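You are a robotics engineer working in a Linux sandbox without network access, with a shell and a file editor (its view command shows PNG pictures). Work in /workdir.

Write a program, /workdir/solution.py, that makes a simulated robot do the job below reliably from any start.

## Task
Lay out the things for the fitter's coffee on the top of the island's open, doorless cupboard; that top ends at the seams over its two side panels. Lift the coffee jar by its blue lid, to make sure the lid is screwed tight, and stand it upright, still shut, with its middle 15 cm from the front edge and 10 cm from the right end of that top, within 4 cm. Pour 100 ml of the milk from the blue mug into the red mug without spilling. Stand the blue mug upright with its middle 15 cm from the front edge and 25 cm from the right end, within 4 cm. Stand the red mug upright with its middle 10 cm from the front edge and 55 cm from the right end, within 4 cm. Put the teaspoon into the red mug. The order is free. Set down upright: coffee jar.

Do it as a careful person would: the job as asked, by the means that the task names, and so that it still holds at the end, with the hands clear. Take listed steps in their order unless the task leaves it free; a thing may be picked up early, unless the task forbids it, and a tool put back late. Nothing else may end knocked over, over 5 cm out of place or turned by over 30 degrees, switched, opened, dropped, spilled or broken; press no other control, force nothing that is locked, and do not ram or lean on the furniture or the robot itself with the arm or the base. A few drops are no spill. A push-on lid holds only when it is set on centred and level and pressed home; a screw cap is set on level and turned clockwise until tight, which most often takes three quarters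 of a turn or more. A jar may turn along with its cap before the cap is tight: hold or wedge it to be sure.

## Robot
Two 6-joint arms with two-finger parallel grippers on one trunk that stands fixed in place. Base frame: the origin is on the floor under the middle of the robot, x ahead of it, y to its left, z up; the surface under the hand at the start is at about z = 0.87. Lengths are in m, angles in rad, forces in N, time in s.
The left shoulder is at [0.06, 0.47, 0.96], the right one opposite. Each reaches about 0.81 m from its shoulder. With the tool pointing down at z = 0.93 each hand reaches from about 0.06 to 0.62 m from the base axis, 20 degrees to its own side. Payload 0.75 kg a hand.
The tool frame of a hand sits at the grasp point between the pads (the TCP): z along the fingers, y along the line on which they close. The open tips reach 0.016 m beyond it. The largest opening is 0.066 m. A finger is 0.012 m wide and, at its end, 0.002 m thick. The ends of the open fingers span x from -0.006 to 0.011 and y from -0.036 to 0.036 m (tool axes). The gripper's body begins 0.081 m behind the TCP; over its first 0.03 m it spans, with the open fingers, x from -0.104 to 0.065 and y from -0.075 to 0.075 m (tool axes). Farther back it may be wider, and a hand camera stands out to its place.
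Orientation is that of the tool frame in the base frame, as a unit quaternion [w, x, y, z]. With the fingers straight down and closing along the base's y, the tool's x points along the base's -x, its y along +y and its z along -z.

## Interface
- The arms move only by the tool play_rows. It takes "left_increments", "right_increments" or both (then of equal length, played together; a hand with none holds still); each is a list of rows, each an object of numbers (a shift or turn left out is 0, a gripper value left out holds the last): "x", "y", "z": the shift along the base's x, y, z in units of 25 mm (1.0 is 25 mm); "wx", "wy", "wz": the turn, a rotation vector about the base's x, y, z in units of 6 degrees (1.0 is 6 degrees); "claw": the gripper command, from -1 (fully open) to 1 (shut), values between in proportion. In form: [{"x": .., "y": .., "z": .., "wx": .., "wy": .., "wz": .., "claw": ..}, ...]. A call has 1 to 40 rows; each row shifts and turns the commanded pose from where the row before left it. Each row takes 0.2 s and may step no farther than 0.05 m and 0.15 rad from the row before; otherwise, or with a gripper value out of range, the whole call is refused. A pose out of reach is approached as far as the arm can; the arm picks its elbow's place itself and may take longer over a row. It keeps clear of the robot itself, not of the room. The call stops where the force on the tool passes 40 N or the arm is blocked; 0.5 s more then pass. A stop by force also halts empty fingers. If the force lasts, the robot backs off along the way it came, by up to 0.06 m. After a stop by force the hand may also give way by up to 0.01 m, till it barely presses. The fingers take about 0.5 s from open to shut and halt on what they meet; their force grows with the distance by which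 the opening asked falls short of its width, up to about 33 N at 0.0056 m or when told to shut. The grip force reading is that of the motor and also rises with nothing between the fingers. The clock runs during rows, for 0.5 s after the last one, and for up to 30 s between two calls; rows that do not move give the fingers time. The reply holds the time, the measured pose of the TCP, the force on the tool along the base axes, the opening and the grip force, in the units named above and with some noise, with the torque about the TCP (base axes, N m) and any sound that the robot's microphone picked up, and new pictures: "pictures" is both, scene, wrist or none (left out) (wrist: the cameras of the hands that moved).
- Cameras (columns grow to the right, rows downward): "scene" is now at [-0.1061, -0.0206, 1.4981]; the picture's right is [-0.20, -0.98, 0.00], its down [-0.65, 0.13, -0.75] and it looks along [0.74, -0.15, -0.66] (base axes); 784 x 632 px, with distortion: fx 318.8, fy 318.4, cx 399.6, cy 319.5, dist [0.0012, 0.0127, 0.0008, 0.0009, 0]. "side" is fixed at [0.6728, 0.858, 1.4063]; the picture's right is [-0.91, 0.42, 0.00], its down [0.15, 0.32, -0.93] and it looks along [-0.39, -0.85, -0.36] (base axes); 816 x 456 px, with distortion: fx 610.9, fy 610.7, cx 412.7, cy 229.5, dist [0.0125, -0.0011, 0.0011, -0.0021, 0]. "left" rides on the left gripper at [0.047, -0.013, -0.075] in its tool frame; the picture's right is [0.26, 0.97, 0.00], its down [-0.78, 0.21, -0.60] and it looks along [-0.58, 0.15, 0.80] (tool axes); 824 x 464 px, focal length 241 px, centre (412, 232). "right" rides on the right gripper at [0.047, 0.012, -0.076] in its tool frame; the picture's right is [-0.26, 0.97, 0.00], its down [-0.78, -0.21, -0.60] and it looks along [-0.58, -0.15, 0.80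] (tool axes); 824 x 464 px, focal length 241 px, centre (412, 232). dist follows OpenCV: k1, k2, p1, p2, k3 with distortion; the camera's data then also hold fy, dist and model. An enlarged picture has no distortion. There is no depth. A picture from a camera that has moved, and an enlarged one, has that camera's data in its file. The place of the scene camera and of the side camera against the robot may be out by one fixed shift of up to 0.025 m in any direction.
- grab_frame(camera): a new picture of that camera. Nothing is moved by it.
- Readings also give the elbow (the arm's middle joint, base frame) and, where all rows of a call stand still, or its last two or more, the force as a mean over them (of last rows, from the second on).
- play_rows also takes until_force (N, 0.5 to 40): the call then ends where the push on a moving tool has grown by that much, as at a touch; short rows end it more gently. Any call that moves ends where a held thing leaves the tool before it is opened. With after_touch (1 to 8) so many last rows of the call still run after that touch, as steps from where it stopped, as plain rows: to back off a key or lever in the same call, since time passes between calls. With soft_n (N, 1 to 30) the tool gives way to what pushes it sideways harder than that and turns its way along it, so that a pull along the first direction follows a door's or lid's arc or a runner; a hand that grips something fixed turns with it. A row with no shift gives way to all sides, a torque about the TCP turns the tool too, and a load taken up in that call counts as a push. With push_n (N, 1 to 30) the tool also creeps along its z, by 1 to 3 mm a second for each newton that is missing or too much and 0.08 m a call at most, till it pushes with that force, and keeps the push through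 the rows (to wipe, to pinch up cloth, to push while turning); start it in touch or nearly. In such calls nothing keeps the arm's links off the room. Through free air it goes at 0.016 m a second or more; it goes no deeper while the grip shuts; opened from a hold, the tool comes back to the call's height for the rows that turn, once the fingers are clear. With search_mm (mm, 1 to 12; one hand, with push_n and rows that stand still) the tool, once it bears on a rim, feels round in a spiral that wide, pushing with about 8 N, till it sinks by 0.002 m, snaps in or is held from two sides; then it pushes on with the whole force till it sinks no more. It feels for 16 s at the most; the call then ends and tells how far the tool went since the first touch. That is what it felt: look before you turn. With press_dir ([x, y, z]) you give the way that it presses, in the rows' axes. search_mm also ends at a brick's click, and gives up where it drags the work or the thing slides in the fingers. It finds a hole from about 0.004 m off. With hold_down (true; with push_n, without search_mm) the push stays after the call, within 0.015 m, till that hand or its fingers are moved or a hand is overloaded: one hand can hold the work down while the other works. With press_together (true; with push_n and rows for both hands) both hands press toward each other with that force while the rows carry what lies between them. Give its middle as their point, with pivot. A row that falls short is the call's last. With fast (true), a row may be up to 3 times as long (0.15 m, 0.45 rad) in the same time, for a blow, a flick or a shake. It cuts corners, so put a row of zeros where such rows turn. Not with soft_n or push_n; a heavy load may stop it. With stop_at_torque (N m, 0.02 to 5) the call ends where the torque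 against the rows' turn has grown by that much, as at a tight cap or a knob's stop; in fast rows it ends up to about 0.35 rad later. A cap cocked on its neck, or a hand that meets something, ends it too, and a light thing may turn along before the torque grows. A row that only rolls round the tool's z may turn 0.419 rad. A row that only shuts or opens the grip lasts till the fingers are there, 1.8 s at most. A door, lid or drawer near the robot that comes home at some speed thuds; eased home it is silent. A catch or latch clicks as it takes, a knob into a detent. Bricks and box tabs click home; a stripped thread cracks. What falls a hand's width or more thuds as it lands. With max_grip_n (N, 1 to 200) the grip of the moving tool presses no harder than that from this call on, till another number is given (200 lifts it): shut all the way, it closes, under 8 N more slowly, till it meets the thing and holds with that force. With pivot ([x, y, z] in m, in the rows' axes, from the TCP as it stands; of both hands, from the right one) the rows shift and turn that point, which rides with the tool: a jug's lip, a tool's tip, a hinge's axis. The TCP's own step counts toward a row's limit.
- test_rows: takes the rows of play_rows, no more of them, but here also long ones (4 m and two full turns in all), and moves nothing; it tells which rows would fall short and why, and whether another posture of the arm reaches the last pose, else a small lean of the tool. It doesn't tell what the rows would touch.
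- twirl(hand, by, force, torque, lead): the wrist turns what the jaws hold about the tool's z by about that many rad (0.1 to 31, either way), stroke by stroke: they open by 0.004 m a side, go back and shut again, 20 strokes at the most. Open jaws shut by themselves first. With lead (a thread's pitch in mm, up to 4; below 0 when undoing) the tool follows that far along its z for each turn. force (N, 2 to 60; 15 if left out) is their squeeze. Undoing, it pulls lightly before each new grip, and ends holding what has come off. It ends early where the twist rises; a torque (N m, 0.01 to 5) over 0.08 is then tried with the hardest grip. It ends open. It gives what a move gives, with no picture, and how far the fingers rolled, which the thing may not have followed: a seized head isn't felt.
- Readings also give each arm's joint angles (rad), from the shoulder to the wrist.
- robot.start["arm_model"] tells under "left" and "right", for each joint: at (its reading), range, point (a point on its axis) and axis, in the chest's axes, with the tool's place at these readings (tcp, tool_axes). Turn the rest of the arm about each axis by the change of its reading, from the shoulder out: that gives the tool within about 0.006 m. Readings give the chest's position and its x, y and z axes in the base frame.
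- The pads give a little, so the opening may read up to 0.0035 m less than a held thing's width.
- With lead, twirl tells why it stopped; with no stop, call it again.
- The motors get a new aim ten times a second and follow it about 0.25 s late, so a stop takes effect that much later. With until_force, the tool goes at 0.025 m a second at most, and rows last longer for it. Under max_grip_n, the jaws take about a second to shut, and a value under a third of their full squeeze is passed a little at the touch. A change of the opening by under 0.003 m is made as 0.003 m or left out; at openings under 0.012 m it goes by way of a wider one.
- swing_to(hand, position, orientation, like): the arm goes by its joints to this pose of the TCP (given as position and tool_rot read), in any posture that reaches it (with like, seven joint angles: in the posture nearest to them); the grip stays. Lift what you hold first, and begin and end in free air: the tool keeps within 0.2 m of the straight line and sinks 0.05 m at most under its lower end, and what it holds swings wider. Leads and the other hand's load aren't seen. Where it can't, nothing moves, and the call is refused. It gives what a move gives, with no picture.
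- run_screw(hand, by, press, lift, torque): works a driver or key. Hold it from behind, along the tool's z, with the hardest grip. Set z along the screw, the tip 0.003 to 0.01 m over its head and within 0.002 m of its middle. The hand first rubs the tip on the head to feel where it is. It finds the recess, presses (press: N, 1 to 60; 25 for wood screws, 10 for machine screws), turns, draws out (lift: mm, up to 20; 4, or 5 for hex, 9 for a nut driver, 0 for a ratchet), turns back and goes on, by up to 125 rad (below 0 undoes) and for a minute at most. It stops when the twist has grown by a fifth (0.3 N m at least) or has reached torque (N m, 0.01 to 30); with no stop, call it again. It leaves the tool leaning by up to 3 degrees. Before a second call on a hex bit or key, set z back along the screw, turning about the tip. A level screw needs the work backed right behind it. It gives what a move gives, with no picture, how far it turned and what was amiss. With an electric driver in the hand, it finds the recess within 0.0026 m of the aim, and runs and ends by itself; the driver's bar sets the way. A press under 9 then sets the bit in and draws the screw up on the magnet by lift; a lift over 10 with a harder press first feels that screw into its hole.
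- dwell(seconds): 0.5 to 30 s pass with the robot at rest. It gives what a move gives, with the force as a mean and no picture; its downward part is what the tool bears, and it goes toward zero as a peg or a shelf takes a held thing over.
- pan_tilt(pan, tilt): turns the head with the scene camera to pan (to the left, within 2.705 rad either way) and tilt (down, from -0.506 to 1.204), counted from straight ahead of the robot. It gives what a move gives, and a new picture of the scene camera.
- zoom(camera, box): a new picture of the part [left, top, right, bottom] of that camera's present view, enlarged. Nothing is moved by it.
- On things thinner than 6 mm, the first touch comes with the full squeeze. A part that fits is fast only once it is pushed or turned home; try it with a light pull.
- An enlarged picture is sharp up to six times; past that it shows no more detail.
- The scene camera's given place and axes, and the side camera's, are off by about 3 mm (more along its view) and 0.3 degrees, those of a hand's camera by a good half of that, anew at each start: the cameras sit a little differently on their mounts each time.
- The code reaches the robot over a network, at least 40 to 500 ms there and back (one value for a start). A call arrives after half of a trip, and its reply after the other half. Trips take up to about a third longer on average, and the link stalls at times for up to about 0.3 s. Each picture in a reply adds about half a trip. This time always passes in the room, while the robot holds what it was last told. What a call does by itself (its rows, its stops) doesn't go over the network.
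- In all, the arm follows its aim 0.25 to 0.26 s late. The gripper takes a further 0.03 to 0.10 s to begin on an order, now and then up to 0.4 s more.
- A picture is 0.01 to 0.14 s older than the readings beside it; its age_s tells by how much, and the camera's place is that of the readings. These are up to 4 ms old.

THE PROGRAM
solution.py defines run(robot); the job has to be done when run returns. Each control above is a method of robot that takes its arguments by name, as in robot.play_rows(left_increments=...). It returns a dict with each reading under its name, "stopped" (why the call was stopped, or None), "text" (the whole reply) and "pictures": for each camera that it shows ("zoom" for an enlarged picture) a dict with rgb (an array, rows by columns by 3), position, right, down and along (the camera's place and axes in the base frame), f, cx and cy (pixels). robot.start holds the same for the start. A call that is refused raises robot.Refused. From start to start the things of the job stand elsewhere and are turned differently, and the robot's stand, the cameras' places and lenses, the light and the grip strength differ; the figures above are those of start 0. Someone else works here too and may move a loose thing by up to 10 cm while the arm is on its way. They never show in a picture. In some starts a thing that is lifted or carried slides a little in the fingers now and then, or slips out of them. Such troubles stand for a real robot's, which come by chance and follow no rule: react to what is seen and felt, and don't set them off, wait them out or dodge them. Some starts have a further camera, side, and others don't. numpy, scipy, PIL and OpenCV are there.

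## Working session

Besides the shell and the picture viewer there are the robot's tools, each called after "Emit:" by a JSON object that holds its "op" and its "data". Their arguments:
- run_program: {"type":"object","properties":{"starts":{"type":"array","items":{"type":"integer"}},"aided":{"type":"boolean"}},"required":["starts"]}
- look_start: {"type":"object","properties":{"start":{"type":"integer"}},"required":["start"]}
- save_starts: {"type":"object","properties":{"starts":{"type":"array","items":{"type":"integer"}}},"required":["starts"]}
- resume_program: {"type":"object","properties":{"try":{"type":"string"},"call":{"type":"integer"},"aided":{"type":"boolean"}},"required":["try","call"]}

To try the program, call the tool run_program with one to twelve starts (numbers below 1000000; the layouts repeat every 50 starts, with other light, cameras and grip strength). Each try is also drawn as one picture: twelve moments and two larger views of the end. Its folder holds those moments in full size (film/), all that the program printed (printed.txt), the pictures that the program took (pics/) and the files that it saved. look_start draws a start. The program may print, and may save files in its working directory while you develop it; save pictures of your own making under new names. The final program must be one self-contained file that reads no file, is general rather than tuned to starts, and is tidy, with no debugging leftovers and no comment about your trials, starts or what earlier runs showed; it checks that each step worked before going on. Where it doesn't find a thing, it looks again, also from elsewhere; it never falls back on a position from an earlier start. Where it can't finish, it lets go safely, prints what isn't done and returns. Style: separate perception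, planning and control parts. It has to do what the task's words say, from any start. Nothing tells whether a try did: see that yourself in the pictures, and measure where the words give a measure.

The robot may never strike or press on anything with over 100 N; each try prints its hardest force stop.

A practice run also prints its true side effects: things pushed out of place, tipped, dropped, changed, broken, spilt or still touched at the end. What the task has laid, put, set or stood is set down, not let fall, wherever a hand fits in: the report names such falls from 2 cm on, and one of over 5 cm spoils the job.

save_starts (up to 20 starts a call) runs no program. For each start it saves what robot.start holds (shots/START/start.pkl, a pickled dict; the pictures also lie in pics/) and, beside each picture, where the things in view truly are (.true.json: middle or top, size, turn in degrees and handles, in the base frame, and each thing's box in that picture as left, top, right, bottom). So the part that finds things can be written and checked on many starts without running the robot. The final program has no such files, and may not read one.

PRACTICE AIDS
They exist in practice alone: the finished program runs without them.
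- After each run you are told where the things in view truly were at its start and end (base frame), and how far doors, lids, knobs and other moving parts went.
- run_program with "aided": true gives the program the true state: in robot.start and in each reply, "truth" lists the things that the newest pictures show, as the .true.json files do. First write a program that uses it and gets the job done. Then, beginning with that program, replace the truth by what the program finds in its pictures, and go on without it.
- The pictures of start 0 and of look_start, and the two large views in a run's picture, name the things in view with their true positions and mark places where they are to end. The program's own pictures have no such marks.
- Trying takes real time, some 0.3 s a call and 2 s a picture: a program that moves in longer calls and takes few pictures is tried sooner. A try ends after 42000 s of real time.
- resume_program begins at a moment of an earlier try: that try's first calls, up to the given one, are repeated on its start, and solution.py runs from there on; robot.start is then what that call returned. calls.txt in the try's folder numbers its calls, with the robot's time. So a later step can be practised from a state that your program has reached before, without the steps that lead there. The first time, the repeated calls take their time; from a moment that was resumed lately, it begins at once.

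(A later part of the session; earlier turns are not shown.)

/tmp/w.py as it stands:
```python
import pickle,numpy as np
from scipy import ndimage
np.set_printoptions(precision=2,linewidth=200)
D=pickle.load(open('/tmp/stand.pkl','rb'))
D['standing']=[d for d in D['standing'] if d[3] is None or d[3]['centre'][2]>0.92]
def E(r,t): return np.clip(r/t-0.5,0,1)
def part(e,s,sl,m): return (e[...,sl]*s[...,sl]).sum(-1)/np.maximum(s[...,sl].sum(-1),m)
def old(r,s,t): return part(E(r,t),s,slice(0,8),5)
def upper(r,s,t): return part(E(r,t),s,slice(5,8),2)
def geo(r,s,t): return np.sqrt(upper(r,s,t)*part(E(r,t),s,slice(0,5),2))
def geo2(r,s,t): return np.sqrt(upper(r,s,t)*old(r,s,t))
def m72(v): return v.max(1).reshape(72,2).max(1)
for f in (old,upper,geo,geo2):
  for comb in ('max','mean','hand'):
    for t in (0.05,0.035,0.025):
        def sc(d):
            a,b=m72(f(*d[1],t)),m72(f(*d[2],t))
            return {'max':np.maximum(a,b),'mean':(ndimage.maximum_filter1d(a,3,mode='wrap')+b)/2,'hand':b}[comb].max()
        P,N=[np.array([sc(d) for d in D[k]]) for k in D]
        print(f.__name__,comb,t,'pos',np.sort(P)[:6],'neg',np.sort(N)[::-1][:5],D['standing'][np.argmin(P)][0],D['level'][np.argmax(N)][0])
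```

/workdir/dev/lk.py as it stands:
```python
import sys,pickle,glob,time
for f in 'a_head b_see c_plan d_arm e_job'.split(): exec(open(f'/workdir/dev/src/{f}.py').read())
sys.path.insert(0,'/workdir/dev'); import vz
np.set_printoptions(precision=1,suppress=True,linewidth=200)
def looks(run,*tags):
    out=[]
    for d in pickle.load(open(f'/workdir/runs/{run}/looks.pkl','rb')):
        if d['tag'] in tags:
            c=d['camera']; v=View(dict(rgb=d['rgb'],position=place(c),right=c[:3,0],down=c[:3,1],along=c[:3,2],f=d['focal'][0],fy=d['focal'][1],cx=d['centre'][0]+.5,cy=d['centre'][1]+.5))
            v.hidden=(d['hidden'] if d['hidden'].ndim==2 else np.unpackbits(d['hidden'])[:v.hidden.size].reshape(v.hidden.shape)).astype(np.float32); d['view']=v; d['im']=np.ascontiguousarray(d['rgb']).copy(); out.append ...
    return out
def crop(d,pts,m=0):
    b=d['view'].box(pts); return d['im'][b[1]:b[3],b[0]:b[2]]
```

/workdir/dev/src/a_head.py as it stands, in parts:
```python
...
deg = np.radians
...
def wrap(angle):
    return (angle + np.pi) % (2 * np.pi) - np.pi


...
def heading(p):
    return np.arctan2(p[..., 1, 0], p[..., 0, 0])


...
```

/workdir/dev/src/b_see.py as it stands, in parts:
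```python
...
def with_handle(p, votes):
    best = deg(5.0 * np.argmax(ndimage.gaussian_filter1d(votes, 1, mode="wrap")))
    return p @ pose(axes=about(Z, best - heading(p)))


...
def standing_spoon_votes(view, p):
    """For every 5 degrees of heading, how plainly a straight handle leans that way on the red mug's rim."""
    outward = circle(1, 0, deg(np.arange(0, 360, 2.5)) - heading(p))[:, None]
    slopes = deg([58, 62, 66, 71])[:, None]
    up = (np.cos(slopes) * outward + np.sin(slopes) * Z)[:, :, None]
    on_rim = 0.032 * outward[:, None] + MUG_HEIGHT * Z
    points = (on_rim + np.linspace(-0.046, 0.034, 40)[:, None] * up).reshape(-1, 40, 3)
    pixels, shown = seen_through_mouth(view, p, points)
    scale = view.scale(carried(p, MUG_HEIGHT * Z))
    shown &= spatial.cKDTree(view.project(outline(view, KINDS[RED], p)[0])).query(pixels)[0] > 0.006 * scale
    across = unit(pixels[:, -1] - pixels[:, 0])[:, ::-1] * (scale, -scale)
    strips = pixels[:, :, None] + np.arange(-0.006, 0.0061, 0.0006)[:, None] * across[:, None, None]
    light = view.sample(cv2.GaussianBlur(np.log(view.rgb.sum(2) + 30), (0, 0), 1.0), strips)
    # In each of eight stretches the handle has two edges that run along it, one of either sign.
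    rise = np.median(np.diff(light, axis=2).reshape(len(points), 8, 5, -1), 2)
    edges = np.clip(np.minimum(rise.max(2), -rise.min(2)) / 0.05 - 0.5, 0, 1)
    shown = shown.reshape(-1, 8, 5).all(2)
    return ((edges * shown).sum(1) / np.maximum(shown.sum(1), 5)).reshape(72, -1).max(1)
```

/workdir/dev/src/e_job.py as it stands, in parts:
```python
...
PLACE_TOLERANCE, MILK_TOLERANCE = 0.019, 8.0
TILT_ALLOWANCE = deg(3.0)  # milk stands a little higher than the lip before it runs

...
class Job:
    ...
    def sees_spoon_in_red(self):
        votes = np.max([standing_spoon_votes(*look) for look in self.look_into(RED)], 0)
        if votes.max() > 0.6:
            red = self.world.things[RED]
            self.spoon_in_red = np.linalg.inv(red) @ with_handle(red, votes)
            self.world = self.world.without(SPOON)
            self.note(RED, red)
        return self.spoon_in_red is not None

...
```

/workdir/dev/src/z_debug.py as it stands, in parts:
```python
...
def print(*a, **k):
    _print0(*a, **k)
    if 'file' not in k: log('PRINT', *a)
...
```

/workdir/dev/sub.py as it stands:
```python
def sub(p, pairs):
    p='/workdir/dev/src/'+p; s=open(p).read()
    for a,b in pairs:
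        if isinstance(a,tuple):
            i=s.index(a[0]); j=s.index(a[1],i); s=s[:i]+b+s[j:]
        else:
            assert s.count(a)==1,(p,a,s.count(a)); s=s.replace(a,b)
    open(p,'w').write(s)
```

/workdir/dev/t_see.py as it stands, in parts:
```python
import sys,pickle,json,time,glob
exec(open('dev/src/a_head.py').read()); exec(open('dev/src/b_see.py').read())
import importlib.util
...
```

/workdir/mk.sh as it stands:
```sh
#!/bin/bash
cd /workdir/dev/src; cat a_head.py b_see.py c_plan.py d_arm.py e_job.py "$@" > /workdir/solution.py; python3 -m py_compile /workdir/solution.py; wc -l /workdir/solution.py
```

```bash
cd /workdir; cat > /tmp/w2.py <<'EOF'
exec(open('/tmp/w.py').read().split('for f in (old')[0])
def prod(r,s,t,m=2): return part(E(r,0.05),s,slice(5,8),m)*old(r,s,t)
def prod1(r,s,t,m=2): return part(E(r,t),s,slice(5,8),m)*old(r,s,t)
def prod3(r,s,t): return prod1(r,s,t,2.5)
def old6(r,s,t): return part(E(r,t),s,slice(0,8),6)
for f in (prod,prod1,prod3,old6):
  for comb in ('max','hand'):
    for t in (0.04,0.035,0.03,0.025):
        def sc(d):
            a,b=m72(f(*d[1],t)),m72(f(*d[2],t))
            return {'max':np.maximum(a,b),'hand':b}[comb].max()
        P,N=[np.array([sc(d) for d in D[k]]) for k in D]
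        print(f.__name__,comb,t,'pos',np.sort(P)[:6],'neg',np.sort(N)[::-1][:5],D['standing'][np.argmin(P)][0],D['level'][np.argmax(N)][0])
EOF
python3 /tmp/w2.py
```

```text
prod max 0.04 pos [0.6  0.62 0.63 0.66 0.68 0.72] neg [0.6  0.56 0.55 0.4  0.4 ] 038_start168 033_start53
prod max 0.035 pos [0.67 0.68 0.69 0.75 0.76 0.77] neg [0.6  0.56 0.55 0.44 0.42] 038_start168 033_start53
prod max 0.03 pos [0.71 0.75 0.75 0.81 0.82 0.83] neg [0.6  0.56 0.55 0.45 0.45] 038_start168 033_start53
prod max 0.025 pos [0.75 0.82 0.85 0.87 0.91 0.91] neg [0.6  0.56 0.55 0.47 0.46] 038_start168 033_start53
prod hand 0.04 pos [0.38 0.38 0.4  0.4  0.5  0.5 ] neg [0.37 0.33 0.21 0.2  0.19] 036_start109 038_start160
prod hand 0.035 pos [0.38 0.38 0.4  0.4  0.5  0.5 ] neg [0.39 0.33 0.23 0.22 0.21] 036_start109 038_start160
prod hand 0.03 pos [0.38 0.38 0.4  0.4  0.5  0.5 ] neg [0.42 0.34 0.26 0.25 0.24] 036_start109 038_start160
prod hand 0.025 pos [0.38 0.38 0.4  0.4  0.5  0.5 ] neg [0.45 0.36 0.31 0.28 0.28] 036_start109 038_start160
prod1 max 0.04 pos [0.6  0.62 0.63 0.66 0.68 0.72] neg [0.6  0.6  0.6  0.5  0.43] 038_start168 032_start54
prod1 max 0.035 pos [0.67 0.68 0.69 0.75 0.76 0.77] neg [0.6  0.6  0.6  0.6  0.49] 038_start168 032_start54
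prod1 max 0.03 pos [0.71 0.75 0.75 0.81 0.83 0.84] neg [0.6  0.6  0.6  0.6  0.56] 038_start168 032_start54
prod1 max 0.025 pos [0.75 0.82 0.85 0.87 0.91 0.91] neg [0.6 0.6 0.6 0.6 0.6] 038_start168 032_start54
prod1 hand 0.04 pos [0.4 0.4 0.4 0.4 0.5 0.5] neg [0.37 0.33 0.22 0.21 0.21] 033_start66 038_start160
prod1 hand 0.035 pos [0.4 0.4 0.4 0.4 0.5 0.5] neg [0.39 0.33 0.27 0.25 0.24] 033_start66 038_start160
prod1 hand 0.03 pos [0.4  0.4  0.4  0.44 0.5  0.5 ] neg [0.42 0.36 0.34 0.34 0.31] 036_start109 038_start160
prod1 hand 0.025 pos [0.4  0.4  0.46 0.46 0.5  0.5 ] neg [0.51 0.45 0.4  0.4  0.36] 037_start113 037_start113
prod3 max 0.04 pos [0.5  0.52 0.53 0.53 0.58 0.58] neg [0.6  0.6  0.6  0.5  0.43] 034_start22 032_start54
prod3 max 0.035 pos [0.55 0.6  0.6  0.6  0.61 0.61] neg [0.6  0.6  0.6  0.6  0.49] 034_start22 032_start54
prod3 max 0.03 pos [0.6  0.6  0.6  0.65 0.66 0.67] neg [0.6  0.6  0.6  0.6  0.56] 034_start22 032_start54
prod3 max 0.025 pos [0.6  0.65 0.68 0.7  0.72 0.73] neg [0.6 0.6 0.6 0.6 0.6] 038_start168 032_start54
prod3 hand 0.04 pos [0.32 0.32 0.32 0.32 0.4  0.4 ] neg [0.3  0.27 0.18 0.17 0.17] 033_start66 038_start160
prod3 hand 0.035 pos [0.32 0.32 0.32 0.32 0.4  0.4 ] neg [0.31 0.27 0.22 0.2  0.19] 033_start66 038_start160
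prod3 hand 0.03 pos [0.32 0.32 0.32 0.35 0.4  0.4 ] neg [0.33 0.29 0.27 0.27 0.25] 036_start109 038_start160
prod3 hand 0.025 pos [0.32 0.32 0.37 0.37 0.4  0.4 ] neg [0.41 0.36 0.32 0.32 0.29] 037_start113 037_start113
old6 max 0.04 pos [0.6  0.65 0.66 0.67 0.68 0.72] neg [0.57 0.5  0.5  0.5  0.5 ] 038_start168 037_start113
old6 max 0.035 pos [0.67 0.68 0.69 0.75 0.76 0.77] neg [0.63 0.53 0.5  0.5  0.5 ] 038_start168 037_start113
old6 max 0.03 pos [0.71 0.75 0.75 0.81 0.83 0.83] neg [0.66 0.59 0.58 0.56 0.56] 038_start168 037_start113
old6 max 0.025 pos [0.75 0.82 0.83 0.83 0.83 0.83] neg [0.75 0.67 0.64 0.64 0.61] 038_start168 037_start113
old6 hand 0.04 pos [0.6  0.65 0.66 0.67 0.67 0.67] neg [0.5  0.43 0.42 0.4  0.39] 038_start168 034_start21
old6 hand 0.035 pos [0.67 0.67 0.68 0.69 0.69 0.7 ] neg [0.5  0.49 0.46 0.45 0.44] 037_start113 034_start21
old6 hand 0.03 pos [0.67 0.71 0.72 0.73 0.75 0.75] neg [0.6  0.51 0.5  0.49 0.48] 037_start113 037_start113
old6 hand 0.025 pos [0.67 0.75 0.75 0.76 0.82 0.82] neg [0.75 0.59 0.55 0.51 0.5 ] 037_start113 037_start113
```

```bash
cd /workdir; cat > /tmp/ed.py <<'EOF'
exec(open('/workdir/dev/sub.py').read())
sub('b_see.py',[('deg([58, 62, 66, 71])','deg([54, 58, 62, 66, 71])'),
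('''    edges = np.clip(np.minimum(rise.max(2), -rise.min(2)) / 0.05 - 0.5, 0, 1)
    shown = shown.reshape(-1, 8, 5).all(2)
    return ((edges * shown).sum(1) / np.maximum(shown.sum(1), 5)).reshape(72, -1).max(1)
''','''    edges, shown = np.minimum(rise.max(2), -rise.min(2)), shown.reshape(-1, 8, 5).all(2)

    def share(first, contrast, fewest):
        found = np.clip(edges / contrast - 0.5, 0, 1) * shown
        return found[:, first:].sum(1) / np.maximum(shown[:, first:].sum(1), fewest)

    # They may be faint inside the mug, but are plain in the last three, over the rim.
    return (share(0, 0.025, 5) * share(5, 0.05, 2)).reshape(72, -1).max(1)
''')])
sub('e_job.py',[('votes.max() > 0.6:','votes.max() > 0.66:'),('TILT_ALLOWANCE = deg(3.0)','TILT_ALLOWANCE = deg(2.5)')])
EOF
python3 /tmp/ed.py; cat > /tmp/v.py <<'EOF'
exec(open('/workdir/dev/lk.py').read())
out=[]
for f in sorted(glob.glob('/workdir/runs/03[3-8]*/looks.pkl')):
    run=f.split('/')[-2]
    L=looks(run,'standing')
    for a,b in list(zip(L[::2],L[1::2]))[-1:]:
        t=a['truth']
        if t['centre'][2]<0.92: continue
        v=np.maximum(standing_spoon_votes(a['view'],a['p']),standing_spoon_votes(b['view'],b['p']))
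        h=np.degrees(heading(with_handle(a['p'],v)))
        out.append(f"{v.max():.2f}/{np.degrees(wrap(deg(h-t['yaw']-180))):.0f}")
print(*out)
EOF
python3 /tmp/v.py; grep -A14 "PLAN.*teaspoon" runs/038_start171/log.txt | grep -v "path z" | head -70
```

```text
1.00/2 1.00/1 0.98/-7 1.00/-11 1.00/-11 1.00/-1 1.00/-2 0.98/-5 1.00/1 1.00/0 1.00/3 1.00/-5 1.00/-6 1.00/12 1.00/-7 1.00/5 1.00/5 1.00/-16 1.00/-4 1.00/-12 1.00/-5 1.00/-9 0.91/-4 0.92/-4 1.00/-7 1.00/2 1.00/1 1.00/1 1.00/-1 1.00/7 1.00/-0 0.96/-12 1.00/1 1.00/-7 0.85/-2 1.00/-12 1.00/-0 1.00/7
[90 t145] PLAN right teaspoon Put lean 15 az 180 end [177. 350.]
[93 t153]  sight teaspoon 0.80 off [-25.9   8.    5.3] slant [ 2.8 -1.4 -0. ] head -25
[95 t157] PRINT While laying the spoon ready: the teaspoon may have been moved.
[95 t157] RECOVER [(None, False, 0.0659), ('teaspoon', False, 0.0331)] fit 0.63
[100 t168] survey teaspoon[145 190]-25 coffee[147  97]0 blue[230 595]100 red[109 541]135
[100 t168] PLAN right teaspoon Put lean 45 az 180 end [177. 350.]
[103 t177]  sight teaspoon 0.64 off [-40.1  14.5   5.3] slant [ 2.8 -1.4 -0. ] head -24
[106 t182]  sight teaspoon 0.45 off [-42.4  17.9   5.3] slant [ 2.8 -1.4 -0. ] head -23
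[114 t193]  touch exp 15.1 went 22.0 calls 6
[118 t197]  shut w 0.0 shift [0.5 1.3 1.7]
[118 t197] PRINT While laying the spoon ready: the fingers missed the teaspoon or have it askew.
[118 t197] RECOVER [(None, False, 0.0659), ('teaspoon', False, 0.0)] fit 0.45
[123 t209] survey teaspoon[145 190]-25 coffee[147  97]0 blue[230 595]100 red[109 541]135
[123 t209] PLAN right teaspoon Put lean 45 az 180 end [177. 350.]
[126 t217]  sight teaspoon 0.63 off [-39.2  14.    5.3] slant [ 2.8 -1.4 -0. ] head -24
[129 t223]  sight teaspoon 0.45 off [-41.9  17.4   5.3] slant [ 2.8 -1.4 -0. ] head -23
[138 t234]  touch exp 14.2 went 21.1 calls 6
[142 t238]   move right [-0.3 -0.5 -3.6] [-0.1  0.7 -1.3] [-1.1 -0.3 -1.5] [0.1 0.5 0.7]
[143 t239]  shut w 0.0 shift [0.4 0.5 1.6]
[143 t239] PRINT While laying the spoon ready: the fingers missed the teaspoon or have it askew.
[143 t239] RECOVER [(None, False, 0.0659), ('teaspoon', False, 0.0)] fit 0.45
[148 t251] survey teaspoon[144 190]-25 coffee[147  97]0 blue[230 595]100 red[109 541]135
[151 t258]  sight blue 0.93 off [-17.5   5.9   1.5] slant [ 1.  -0.2  0. ] head 100
[152 t263]  level 43.2 plain 0.70 ml 139
[152 t263]  level 42.5 plain 0.76 ml 136
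[152 t263] GAUGE all 137.24797525829794 blue 137.24797525829794 red 0.0
[153 t263] survey teaspoon[144 190]-25 coffee[147  97]0 blue[230 595]100 red[110 541]135
[153 t263] PLAN left blue mug Pour lean 0 az 65 end 70.0
--
[242 t430] PLAN right teaspoon Put lean 45 az 180 end [109. 390.]
[245 t438]  sight teaspoon 0.59 off [-36.2  13.5   1. ] slant [ 2.4 -1.  -0. ] head -24
[249 t445]  sight teaspoon 0.45 off [-37.1  16.2   1. ] slant [ 2.4 -1.  -0. ] head -22
[256 t455]  touch exp 15.3 went 18.0 calls 5
[261 t459]   move right [ 0.1  0.2 -3.2] [-0.7 -1.3 -1.1] [0.6 0.8 2.2] [0.  0.  1.4] [-0.7 -0.8 -0.4]
[262 t461]  shut w 6.6 shift [0.4 0.5 0.2]
[263 t462]  hold 0.45 w 6.6 moved [0. 0. 0.] [0. 0. 0.]
[264 t467]  hold 0.45 w 6.6 moved [0. 0. 0.] [0. 0. 0.]
[265 t467]  locate False 0.62 off [-23.7   6.5   1. ] slant [ 2.4 -1.  -0. ] tilt 0.4
[270 t473]  touch exp 8.9 went 9.5 calls 4
[275 t486] survey coffee[147  97]0 red[109 540]140 blue[212 265]-60 teaspoon[122 380]-24
[275 t486] PLAN left teaspoon Dip lean 15 az 180 end [270.  74.]
[278 t494]  sight teaspoon 0.73 off [-19.    4.9   0.9] slant [ 0.8 -0.7  0. ] head -20
[281 t500]  sight teaspoon 0.66 off [-21.7   5.7   0.9] slant [ 0.8 -0.7  0. ] head -21
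[287 t508]  touch exp 9.8 went 10.3 calls 4
[288 t509]  shut w 8.2 shift [-0.6 -0.5 -0.2]
[289 t511]  hold 0.66 w 8.2 moved [0. 0. 0.] [0. 0. 0.]
[290 t517]  hold 0.66 w 8.2 moved [0. 0. 0.] [0. 0. 0.]
[293 t519]  sight red 0.42 off [-36.8   0.    2.7] slant [ 0.3 -0.5  0. ] head 140
[296 t521]  sight red 0.48 off [-38.4   1.3   1.3] slant [ 0.3 -0.4  0. ] head 140
[299 t524]  HELD fit 0.37 swing [-0.   1.5  2. ] tilt 76 true 75
[300 t525]  hold 0.48 w 8.2 moved [0. 0. 0.] [0. 0. 0.]
[308 t544]  sight red 0.86 off [-14.2   6.    0.8] slant [ 0.6 -0.5  0. ] head 140
[309 t549]  standing 175 0.40
```

```bash
cd /workdir; ./mk.sh z_debug.py; cp -r dev/src dev/src_bak_ctx10b
```

```text
2320 /workdir/solution.py
```

Emit:
{"op": "run_program", "data": {"starts": [168,202,205,207,212,215,219,222,223,224,226,230], "aided": true}}

```text
start 168: the program ran to its end; ended at 528 s after 295 calls; force stops 0; side effects: none; picture: runs/039_start168/film.png
truly, at the start (base frame, m): coffee jar middle [0.48, -0.054, 0.951], turned -46.0 degrees; island open cupboard top top [0.45, -0.025, 0.87], turned -90.0 degrees; mug middle [0.465, 0.244, 0.917], turned -147.0 degrees; mug middle [0.495, 0.093, 0.917], turned -1.0 degrees; teaspoon middle [0.331, 0.014, 0.877], turned -81.0 degrees; lid middle [0.48, -0.054, 1.023], turned -46.0 degrees
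truly, at the end (base frame, m): coffee jar middle [0.454, -0.251, 0.951], turned -67.0 degrees; island open cupboard top top [0.45, -0.025, 0.87], turned -90.0 degrees; mug middle [0.459, -0.113, 0.917], turned -94.0 degrees; mug middle [0.407, 0.202, 0.917], turned 105.0 degrees; teaspoon middle [0.4, 0.165, 0.941], turned 79.0 degrees; lid middle [0.454, -0.251, 1.023], turned -67.0 degrees; tool battery middle [0.586, 0.498, 0.908], turned -86.0 degrees; battery two release catch middle [0.592, 0.441, 0.908], turned to -0.0 degrees (shut 0.0, open 12.0)
truly, parts that move: battery two release catch turns from 0 (shut) to 12 (open) degrees: -0 at the start, -0 to -0 on the way, -0 at the end; cordless drill trigger slides from 0 (shut) to 9 (open) mm: -0 at the start, -0 to -0 on the way, -0 at the end; cordless drill chuck turns from 0 (shut) to 360 (open) degrees: -0 at the start, -0 to -0 on the way, -0 at the end; last cleat screw slides from 0 (shut) to 18 (open) mm: 0 at the start, 0 to 0 on the way, 0 at the end
While lifting the jar and standing it in its place: the coffee jar slipped out of the fingers.
While putting the spoon into the red mug: the teaspoon slipped out of the fingers.
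While putting the spoon into the red mug: the teaspoon slipped out of the fingers.
The coffee things are laid out.

start 202: the program ran to its end; ended at 433 s after 220 calls; force stops 0; side effects: none; picture: runs/039_start202/film.png
truly, at the start (base frame, m): coffee jar middle [0.484, -0.261, 0.951], turned -163.0 degrees; island open cupboard top top [0.4, -0.075, 0.87], turned -90.0 degrees; mug middle [0.402, 0.14, 0.917], turned 180.0 degrees; mug middle [0.392, -0.024, 0.917], turned -84.0 degrees; teaspoon middle [0.339, -0.12, 0.877], turned 175.0 degrees; lid middle [0.484, -0.261, 1.023], turned -163.0 degrees; tool battery middle [0.536, 0.448, 0.908], turned -86.0 degrees; battery two release catch middle [0.542, 0.391, 0.908], turned to -0.0 degrees (shut 0.0, open 12.0); cordless drill middle [0.652, 0.469, 0.903], turned -86.0 degrees
truly, at the end (base frame, m): coffee jar middle [0.402, -0.3, 0.951], turned -159.0 degrees; island open cupboard top top [0.4, -0.075, 0.87], turned -90.0 degrees; mug middle [0.408, -0.16, 0.917], turned -78.0 degrees; mug middle [0.345, 0.151, 0.917], turned 168.0 degrees; teaspoon middle [0.381, 0.148, 0.939], turned -179.0 degrees; lid middle [0.402, -0.3, 1.023], turned -159.0 degrees; tool battery middle [0.536, 0.448, 0.908], turned -86.0 degrees; battery two release catch middle [0.542, 0.391, 0.908], turned to -0.0 degrees (shut 0.0, open 12.0); last cleat screw middle [0.57, 0.64, 0.926], slid to 0.0 (shut 0.0, open 0.018); long spirit level middle [0.599, -0.511, 0.898], turned 92.0 degrees
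truly, parts that move: battery two release catch turns from 0 (shut) to 12 (open) degrees: -0 at the start, -0 to -0 on the way, -0 at the end; last cleat screw slides from 0 (shut) to 18 (open) mm: 0 at the start, 0 to 0 on the way, 0 at the end; cordless drill chuck turns from 0 (shut) to 360 (open) degrees: -0 at the start, -0 to -0 on the way, -0 at the end; cordless drill trigger slides from 0 (shut) to 9 (open) mm: -0 at the start, -0 to -0 on the way, -0 at the end
The coffee things are laid out.

start 205: the program ran to its end; ended at 476 s after 239 calls; force stops 0; side effects: none; picture: runs/039_start205/film.png
truly, at the start (base frame, m): coffee jar middle [0.476, -0.213, 0.951], turned -24.0 degrees; island open cupboard top top [0.4, -0.075, 0.87], turned -90.0 degrees; mug middle [0.363, 0.17, 0.917], turned 112.0 degrees; mug middle [0.353, -0.011, 0.917], turned -17.0 degrees; teaspoon middle [0.303, -0.168, 0.877], turned -49.0 degrees; lid middle [0.476, -0.213, 1.023], turned -24.0 degrees; tool battery middle [0.536, 0.448, 0.908], turned -86.0 degrees; battery two release catch middle [0.542, 0.391, 0.908], turned to -0.0 degrees (shut 0.0, open 12.0); last cleat screw middle [0.57, 0.64, 0.926], slid to 0.0 (shut 0.0, open 0.018)
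truly, at the end (base frame, m): coffee jar middle [0.408, -0.301, 0.951], turned -23.0 degrees; island open cupboard top top [0.4, -0.075, 0.87], turned -90.0 degrees; mug middle [0.41, -0.164, 0.917], turned -79.0 degrees; mug middle [0.354, 0.152, 0.917], turned 105.0 degrees; teaspoon middle [0.375, 0.127, 0.938], turned 160.0 degrees; lid middle [0.408, -0.301, 1.023], turned -23.0 degrees; tool battery middle [0.536, 0.448, 0.908], turned -86.0 degrees; battery two release catch middle [0.542, 0.391, 0.908], turned to -0.0 degrees (shut 0.0, open 12.0); long spirit level middle [0.599, -0.511, 0.898], turned 92.0 degrees
truly, parts that move: battery two release catch turns from 0 (shut) to 12 (open) degrees: -0 at the start, -0 to -0 on the way, -0 at the end; last cleat screw slides from 0 (shut) to 18 (open) mm: 0 at the start, 0 to 0 on the way, 0 at the end; cordless drill trigger slides from 0 (shut) to 9 (open) mm: -0 at the start, -0 to -0 on the way, -0 at the end; cordless drill chuck turns from 0 (shut) to 360 (open) degrees: -0 at the start, -0 to -0 on the way, -0 at the end
While laying the spoon ready: the teaspoon is not where it was seen.
While laying the spoon ready: the teaspoon slipped out of the fingers.
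The coffee things are laid out.

start 207: the program ran to its end; ended at 329 s after 203 calls; force stops 0; side effects: none; picture: runs/039_start207/film.png
truly, at the start (base frame, m): coffee jar middle [0.537, -0.135, 0.951], turned 133.0 degrees; island open cupboard top top [0.45, -0.075, 0.87], turned -90.0 degrees; mug middle [0.507, 0.162, 0.917], turned 106.0 degrees; mug middle [0.51, 0.012, 0.917], turned 129.0 degrees; teaspoon middle [0.377, -0.134, 0.877], turned 92.0 degrees; lid middle [0.537, -0.135, 1.023], turned 132.0 degrees
truly, at the end (base frame, m): coffee jar middle [0.453, -0.295, 0.951], turned 118.0 degrees; island open cupboard top top [0.45, -0.075, 0.87], turned -90.0 degrees; mug middle [0.458, -0.16, 0.917], turned -57.0 degrees; mug middle [0.402, 0.158, 0.917], turned 103.0 degrees; teaspoon middle [0.425, 0.137, 0.939], turned 174.0 degrees; lid middle [0.453, -0.295, 1.023], turned 118.0 degrees; tool battery middle [0.586, 0.448, 0.908], turned -86.0 degrees; battery two release catch middle [0.592, 0.391, 0.908], turned to -0.0 degrees (shut 0.0, open 12.0); last cleat screw middle [0.62, 0.64, 0.926], slid to 0.0 (shut 0.0, open 0.018)
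truly, parts that move: battery two release catch turns from 0 (shut) to 12 (open) degrees: -0 at the start, -0 to -0 on the way, -0 at the end; last cleat screw slides from 0 (shut) to 18 (open) mm: 0 at the start, 0 to 0 on the way, 0 at the end; cordless drill trigger slides from 0 (shut) to 9 (open) mm: -0 at the start, -0 to -0 on the way, -0 at the end; cordless drill chuck turns from 0 (shut) to 360 (open) degrees: -0 at the start, -0 to -0 on the way, -0 at the end
The coffee things are laid out.

start 212: the program ran to its end; ended at 399 s after 204 calls; force stops 0; side effects: none; picture: runs/039_start212/film.png
truly, at the start (base frame, m): coffee jar middle [0.46, -0.204, 0.951], turned -169.0 degrees; island open cupboard top top [0.4, -0.075, 0.87], turned -90.0 degrees; mug middle [0.446, 0.196, 0.917], turned 138.0 degrees; mug middle [0.441, 0.05, 0.917], turned 88.0 degrees; teaspoon middle [0.362, -0.153, 0.877], turned 112.0 degrees; lid middle [0.46, -0.204, 1.023], turned -169.0 degrees; tool battery middle [0.536, 0.448, 0.908], turned -86.0 degrees; battery two release catch middle [0.542, 0.391, 0.908], turned to -0.0 degrees (shut 0.0, open 12.0); last cleat screw middle [0.57, 0.64, 0.926], slid to 0.0 (shut 0.0, open 0.018); cordless drill middle [0.652, 0.469, 0.903], turned -86.0 degrees; cordless drill trigger middle [0.664, 0.441, 0.902], slid to -0.0 (shut 0.0, open 0.009)
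truly, at the end (base frame, m): coffee jar middle [0.406, -0.302, 0.951], turned -169.0 degrees; island open cupboard top top [0.4, -0.075, 0.87], turned -90.0 degrees; mug middle [0.407, -0.162, 0.917], turned -88.0 degrees; mug middle [0.357, 0.157, 0.917], turned 92.0 degrees; teaspoon middle [0.377, 0.14, 0.938], turned 145.0 degrees; lid middle [0.406, -0.302, 1.023], turned -169.0 degrees; tool battery middle [0.536, 0.448, 0.908], turned -86.0 degrees; battery two release catch middle [0.542, 0.391, 0.908], turned to -0.0 degrees (shut 0.0, open 12.0); long spirit level middle [0.599, -0.511, 0.898], turned 92.0 degrees
truly, parts that move: battery two release catch turns from 0 (shut) to 12 (open) degrees: -0 at the start, -0 to -0 on the way, -0 at the end; last cleat screw slides from 0 (shut) to 18 (open) mm: 0 at the start, 0 to 0 on the way, 0 at the end; cordless drill trigger slides from 0 (shut) to 9 (open) mm: -0 at the start, -0 to -0 on the way, -0 at the end; cordless drill chuck turns from 0 (shut) to 360 (open) degrees: -0 at the start, -0 to -0 on the way, -0 at the end; middle cleat screw slides from 0 (shut) to 18 (open) mm: 0 at the start, 0 to 0 on the way, 0 at the end
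The coffee things are laid out.

start 215: the program ran to its end; ended at 473 s after 303 calls; force stops 0; side effects: none; picture: runs/039_start215/film.png
truly, at the start (base frame, m): coffee jar middle [0.438, -0.148, 0.951], turned 30.0 degrees; island open cupboard top top [0.4, -0.025, 0.87], turned -90.0 degrees; mug middle [0.449, 0.2, 0.917], turned -48.0 degrees; mug middle [0.428, 0.037, 0.917], turned 156.0 degrees; teaspoon middle [0.304, -0.118, 0.877], turned -83.0 degrees; lid middle [0.438, -0.148, 1.023], turned 30.0 degrees
truly, at the end (base frame, m): coffee jar middle [0.403, -0.251, 0.951], turned 14.0 degrees; island open cupboard top top [0.4, -0.025, 0.87], turned -90.0 degrees; mug middle [0.41, -0.104, 0.917], turned -30.0 degrees; mug middle [0.351, 0.21, 0.917], turned 82.0 degrees; teaspoon middle [0.37, 0.19, 0.94], turned 162.0 degrees; lid middle [0.403, -0.251, 1.023], turned 14.0 degrees; tool battery middle [0.536, 0.498, 0.908], turned -86.0 degrees; battery two release catch middle [0.542, 0.441, 0.908], turned to -0.0 degrees (shut 0.0, open 12.0); long spirit level middle [0.599, -0.461, 0.898], turned 92.0 degrees; last cleat screw middle [0.57, 0.69, 0.926], slid to 0.0 (shut 0.0, open 0.018)
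truly, parts that move: battery two release catch turns from 0 (shut) to 12 (open) degrees: -0 at the start, -0 to -0 on the way, -0 at the end; last cleat screw slides from 0 (shut) to 18 (open) mm: 0 at the start, 0 to 0 on the way, 0 at the end; cordless drill chuck turns from 0 (shut) to 360 (open) degrees: -0 at the start, -0 to -0 on the way, -0 at the end; cordless drill trigger slides from 0 (shut) to 9 (open) mm: -0 at the start, -0 to -0 on the way, -0 at the end
While pouring the milk: the blue mug can't be found.
The coffee things are laid out.

start 219: the program ran to its end; ended at 385 s after 236 calls; force stops 0; side effects: none; picture: runs/039_start219/film.png
truly, at the start (base frame, m): coffee jar middle [0.5, -0.255, 0.951], turned -109.0 degrees; island open cupboard top top [0.4, -0.125, 0.87], turned -90.0 degrees; mug middle [0.374, 0.101, 0.917], turned 0.0 degrees; mug middle [0.388, -0.014, 0.917], turned -173.0 degrees; teaspoon middle [0.314, -0.099, 0.877], turned 180.0 degrees; lid middle [0.5, -0.255, 1.023], turned -109.0 degrees; tool battery middle [0.536, 0.398, 0.908], turned -86.0 degrees; battery two release catch middle [0.542, 0.341, 0.908], turned to -0.0 degrees (shut 0.0, open 12.0)
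truly, at the end (base frame, m): coffee jar middle [0.404, -0.353, 0.951], turned -106.0 degrees; island open cupboard top top [0.4, -0.125, 0.87], turned -90.0 degrees; mug middle [0.415, -0.207, 0.917], turned -46.0 degrees; mug middle [0.354, 0.097, 0.917], turned -176.0 degrees; teaspoon middle [0.389, 0.111, 0.94], turned -152.0 degrees; lid middle [0.404, -0.353, 1.023], turned -106.0 degrees; tool battery middle [0.536, 0.398, 0.908], turned -86.0 degrees; battery two release catch middle [0.542, 0.341, 0.908], turned to -0.0 degrees (shut 0.0, open 12.0); long spirit level middle [0.599, -0.561, 0.898], turned 92.0 degrees
truly, parts that move: battery two release catch turns from 0 (shut) to 12 (open) degrees: -0 at the start, -0 to -0 on the way, -0 at the end; cordless drill trigger slides from 0 (shut) to 9 (open) mm: -0 at the start, -0 to -0 on the way, -0 at the end; cordless drill chuck turns from 0 (shut) to 360 (open) degrees: -0 at the start, -0 to -0 on the way, -0 at the end
The coffee things are laid out.

start 222: the program ran to its end; ended at 395 s after 237 calls; force stops 0; side effects: none; picture: runs/039_start222/film.png
truly, at the start (base frame, m): coffee jar middle [0.489, -0.136, 0.951], turned -34.0 degrees; island open cupboard top top [0.45, -0.075, 0.87], turned -90.0 degrees; mug middle [0.539, 0.143, 0.917], turned 180.0 degrees; mug middle [0.494, 0.025, 0.917], turned 148.0 degrees; teaspoon middle [0.373, -0.165, 0.877], turned -100.0 degrees; lid middle [0.489, -0.136, 1.023], turned -34.0 degrees; tool battery middle [0.586, 0.448, 0.908], turned -86.0 degrees; battery two release catch middle [0.592, 0.391, 0.908], turned to -0.0 degrees (shut 0.0, open 12.0); last cleat screw middle [0.62, 0.64, 0.926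], slid to 0.0 (shut 0.0, open 0.018)
truly, at the end (base frame, m): coffee jar middle [0.451, -0.298, 0.951], turned -49.0 degrees; island open cupboard top top [0.45, -0.075, 0.87], turned -90.0 degrees; mug middle [0.448, -0.158, 0.917], turned -115.0 degrees; mug middle [0.393, 0.156, 0.917], turned 136.0 degrees; teaspoon middle [0.42, 0.134, 0.937], turned 168.0 degrees; lid middle [0.451, -0.298, 1.023], turned -49.0 degrees; tool battery middle [0.586, 0.448, 0.908], turned -86.0 degrees; battery two release catch middle [0.592, 0.391, 0.908], turned to -0.0 degrees (shut 0.0, open 12.0)
truly, parts that move: battery two release catch turns from 0 (shut) to 12 (open) degrees: -0 at the start, -0 to -0 on the way, -0 at the end; last cleat screw slides from 0 (shut) to 18 (open) mm: 0 at the start, 0 to 0 on the way, 0 at the end; cordless drill trigger slides from 0 (shut) to 9 (open) mm: -0 at the start, -0 to -0 on the way, -0 at the end; cordless drill chuck turns from 0 (shut) to 360 (open) degrees: -0 at the start, -0 to -0 on the way, -0 at the end
While standing the red mug in its place: something was moved.
The coffee things are laid out.

start 223: the program ran to its end; ended at 356 s after 220 calls; force stops 0; side effects: none; picture: runs/039_start223/film.png
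truly, at the start (base frame, m): coffee jar middle [0.431, -0.137, 0.951], turned 112.0 degrees; island open cupboard top top [0.4, -0.125, 0.87], turned -90.0 degrees; mug middle [0.367, 0.094, 0.917], turned -112.0 degrees; mug middle [0.402, -0.03, 0.917], turned 180.0 degrees; teaspoon middle [0.295, -0.133, 0.877], turned -105.0 degrees; lid middle [0.431, -0.137, 1.023], turned 112.0 degrees; tool battery middle [0.536, 0.398, 0.908], turned -86.0 degrees; battery two release catch middle [0.542, 0.341, 0.908], turned to -0.0 degrees (shut 0.0, open 12.0); last cleat screw middle [0.57, 0.59, 0.926], slid to 0.0 (shut 0.0, open 0.018)
truly, at the end (base frame, m): coffee jar middle [0.404, -0.35, 0.951], turned 87.0 degrees; island open cupboard top top [0.4, -0.125, 0.87], turned -90.0 degrees; mug middle [0.405, -0.211, 0.917], turned -90.0 degrees; mug middle [0.346, 0.1, 0.917], turned 178.0 degrees; teaspoon middle [0.383, 0.096, 0.939], turned 162.0 degrees; lid middle [0.404, -0.35, 1.023], turned 87.0 degrees; tool battery middle [0.536, 0.398, 0.908], turned -86.0 degrees; last cleat screw middle [0.57, 0.59, 0.926], slid to 0.0 (shut 0.0, open 0.018); battery two release catch middle [0.542, 0.341, 0.908], turned to -0.0 degrees (shut 0.0, open 12.0); long spirit level middle [0.599, -0.561, 0.898], turned 92.0 degrees; middle cleat screw middle [0.57, 0.71, 0.926], slid to 0.0 (shut 0.0, open 0.018)
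truly, parts that move: battery two release catch turns from 0 (shut) to 12 (open) degrees: -0 at the start, -0 to -0 on the way, -0 at the end; last cleat screw slides from 0 (shut) to 18 (open) mm: 0 at the start, 0 to 0 on the way, 0 at the end; middle cleat screw slides from 0 (shut) to 18 (open) mm: 0 at the start, 0 to 0 on the way, 0 at the end; cordless drill trigger slides from 0 (shut) to 9 (open) mm: -0 at the start, -0 to -0 on the way, -0 at the end; cordless drill chuck turns from 0 (shut) to 360 (open) degrees: -0 at the start, -0 to -0 on the way, -0 at the end
While lifting the jar and standing it in its place: the coffee jar slipped out of the fingers.
The coffee things are laid out.

start 224: the program ran to its end; ended at 372 s after 224 calls; force stops 0; side effects: none; picture: runs/039_start224/film.png
truly, at the start (base frame, m): coffee jar middle [0.496, -0.207, 0.951], turned -46.0 degrees; island open cupboard top top [0.4, -0.075, 0.87], turned -90.0 degrees; mug middle [0.426, 0.18, 0.917], turned -119.0 degrees; mug middle [0.419, -0.003, 0.917], turned 45.0 degrees; teaspoon middle [0.314, -0.169, 0.877], turned -179.0 degrees; lid middle [0.496, -0.207, 1.023], turned -47.0 degrees; tool battery middle [0.536, 0.448, 0.908], turned -86.0 degrees; battery two release catch middle [0.542, 0.391, 0.908], turned to -0.0 degrees (shut 0.0, open 12.0)
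truly, at the end (base frame, m): coffee jar middle [0.402, -0.3, 0.951], turned -43.0 degrees; island open cupboard top top [0.4, -0.075, 0.87], turned -90.0 degrees; mug middle [0.404, -0.163, 0.917], turned -87.0 degrees; mug middle [0.348, 0.155, 0.917], turned 62.0 degrees; teaspoon middle [0.358, 0.14, 0.939], turned 176.0 degrees; lid middle [0.402, -0.3, 1.023], turned -43.0 degrees; tool battery middle [0.536, 0.448, 0.908], turned -86.0 degrees; battery two release catch middle [0.542, 0.391, 0.908], turned to -0.0 degrees (shut 0.0, open 12.0); long spirit level middle [0.599, -0.511, 0.898], turned 92.0 degrees
truly, parts that move: battery two release catch turns from 0 (shut) to 12 (open) degrees: -0 at the start, -0 to -0 on the way, -0 at the end; cordless drill trigger slides from 0 (shut) to 9 (open) mm: -0 at the start, -0 to -0 on the way, -0 at the end; cordless drill chuck turns from 0 (shut) to 360 (open) degrees: -0 at the start, -0 to -0 on the way, -0 at the end
While putting the spoon into the red mug: the teaspoon may have been moved.
The coffee things are laid out.

start 226: the program ran to its end; ended at 394 s after 223 calls; force stops 0; side effects: none; picture: runs/039_start226/film.png
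truly, at the start (base frame, m): coffee jar middle [0.487, -0.257, 0.951], turned -40.0 degrees; island open cupboard top top [0.4, -0.075, 0.87], turned -90.0 degrees; mug middle [0.35, 0.183, 0.917], turned -166.0 degrees; mug middle [0.403, -0.009, 0.917], turned 75.0 degrees; teaspoon middle [0.279, -0.05, 0.877], turned -87.0 degrees; lid middle [0.487, -0.257, 1.023], turned -40.0 degrees; tool battery middle [0.536, 0.448, 0.908], turned -86.0 degrees; battery two release catch middle [0.542, 0.391, 0.908], turned to -0.0 degrees (shut 0.0, open 12.0)
truly, at the end (base frame, m): coffee jar middle [0.404, -0.304, 0.951], turned -39.0 degrees; island open cupboard top top [0.4, -0.075, 0.87], turned -90.0 degrees; mug middle [0.414, -0.16, 0.917], turned -57.0 degrees; mug middle [0.362, 0.157, 0.917], turned 83.0 degrees; teaspoon middle [0.379, 0.14, 0.939], turned 171.0 degrees; lid middle [0.404, -0.304, 1.023], turned -39.0 degrees; tool battery middle [0.536, 0.448, 0.908], turned -86.0 degrees; battery two release catch middle [0.542, 0.391, 0.908], turned to -0.0 degrees (shut 0.0, open 12.0); long spirit level middle [0.599, -0.512, 0.898], turned 92.0 degrees
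truly, parts that move: battery two release catch turns from 0 (shut) to 12 (open) degrees: -0 at the start, -0 to -0 on the way, -0 at the end; cordless drill trigger slides from 0 (shut) to 9 (open) mm: -0 at the start, -0 to -0 on the way, -0 at the end; cordless drill chuck turns from 0 (shut) to 360 (open) degrees: -0 at the start, -0 to -0 on the way, -0 at the end
The coffee things are laid out.

start 230: the program ran to its end; ended at 413 s after 210 calls; force stops 0; side effects: none; picture: runs/039_start230/film.png
truly, at the start (base frame, m): coffee jar middle [0.434, -0.198, 0.951], turned -123.0 degrees; island open cupboard top top [0.4, -0.075, 0.87], turned -90.0 degrees; mug middle [0.457, 0.16, 0.917], turned -94.0 degrees; mug middle [0.473, 0.03, 0.917], turned -16.0 degrees; teaspoon middle [0.38, -0.064, 0.877], turned -171.0 degrees; lid middle [0.434, -0.198, 1.023], turned -123.0 degrees; tool battery middle [0.536, 0.448, 0.908], turned -86.0 degrees; battery two release catch middle [0.542, 0.391, 0.908], turned to -0.0 degrees (shut 0.0, open 12.0); last cleat screw middle [0.57, 0.64, 0.926], slid to 0.0 (shut 0.0, open 0.018); cordless drill middle [0.652, 0.469, 0.903], turned -86.0 degrees; cordless drill trigger middle [0.664, 0.441, 0.902], slid to -0.0 (shut 0.0, open 0.009)
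truly, at the end (base frame, m): coffee jar middle [0.405, -0.301, 0.951], turned -138.0 degrees; island open cupboard top top [0.4, -0.075, 0.87], turned -90.0 degrees; mug middle [0.413, -0.159, 0.917], turned -30.0 degrees; mug middle [0.357, 0.16, 0.917], turned 79.0 degrees; teaspoon middle [0.359, 0.126, 0.938], turned 106.0 degrees; lid middle [0.405, -0.301, 1.023], turned -138.0 degrees; tool battery middle [0.536, 0.448, 0.908], turned -86.0 degrees; battery two release catch middle [0.542, 0.391, 0.908], turned to -0.0 degrees (shut 0.0, open 12.0); last cleat screw middle [0.57, 0.64, 0.926], slid to 0.0 (shut 0.0, open 0.018); long spirit level middle [0.599, -0.511, 0.898], turned 92.0 degrees
truly, parts that move: battery two release catch turns from 0 (shut) to 12 (open) degrees: -0 at the start, -0 to -0 on the way, -0 at the end; last cleat screw slides from 0 (shut) to 18 (open) mm: 0 at the start, 0 to 0 on the way, 0 at the end; cordless drill trigger slides from 0 (shut) to 9 (open) mm: -0 at the start, -0 to -0 on the way, -0 at the end; cordless drill chuck turns from 0 (shut) to 360 (open) degrees: -0 at the start, -0 to -0 on the way, -0 at the end
While standing the red mug in its place: the red mug is not where it was seen.
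The coffee things are laid out.
```

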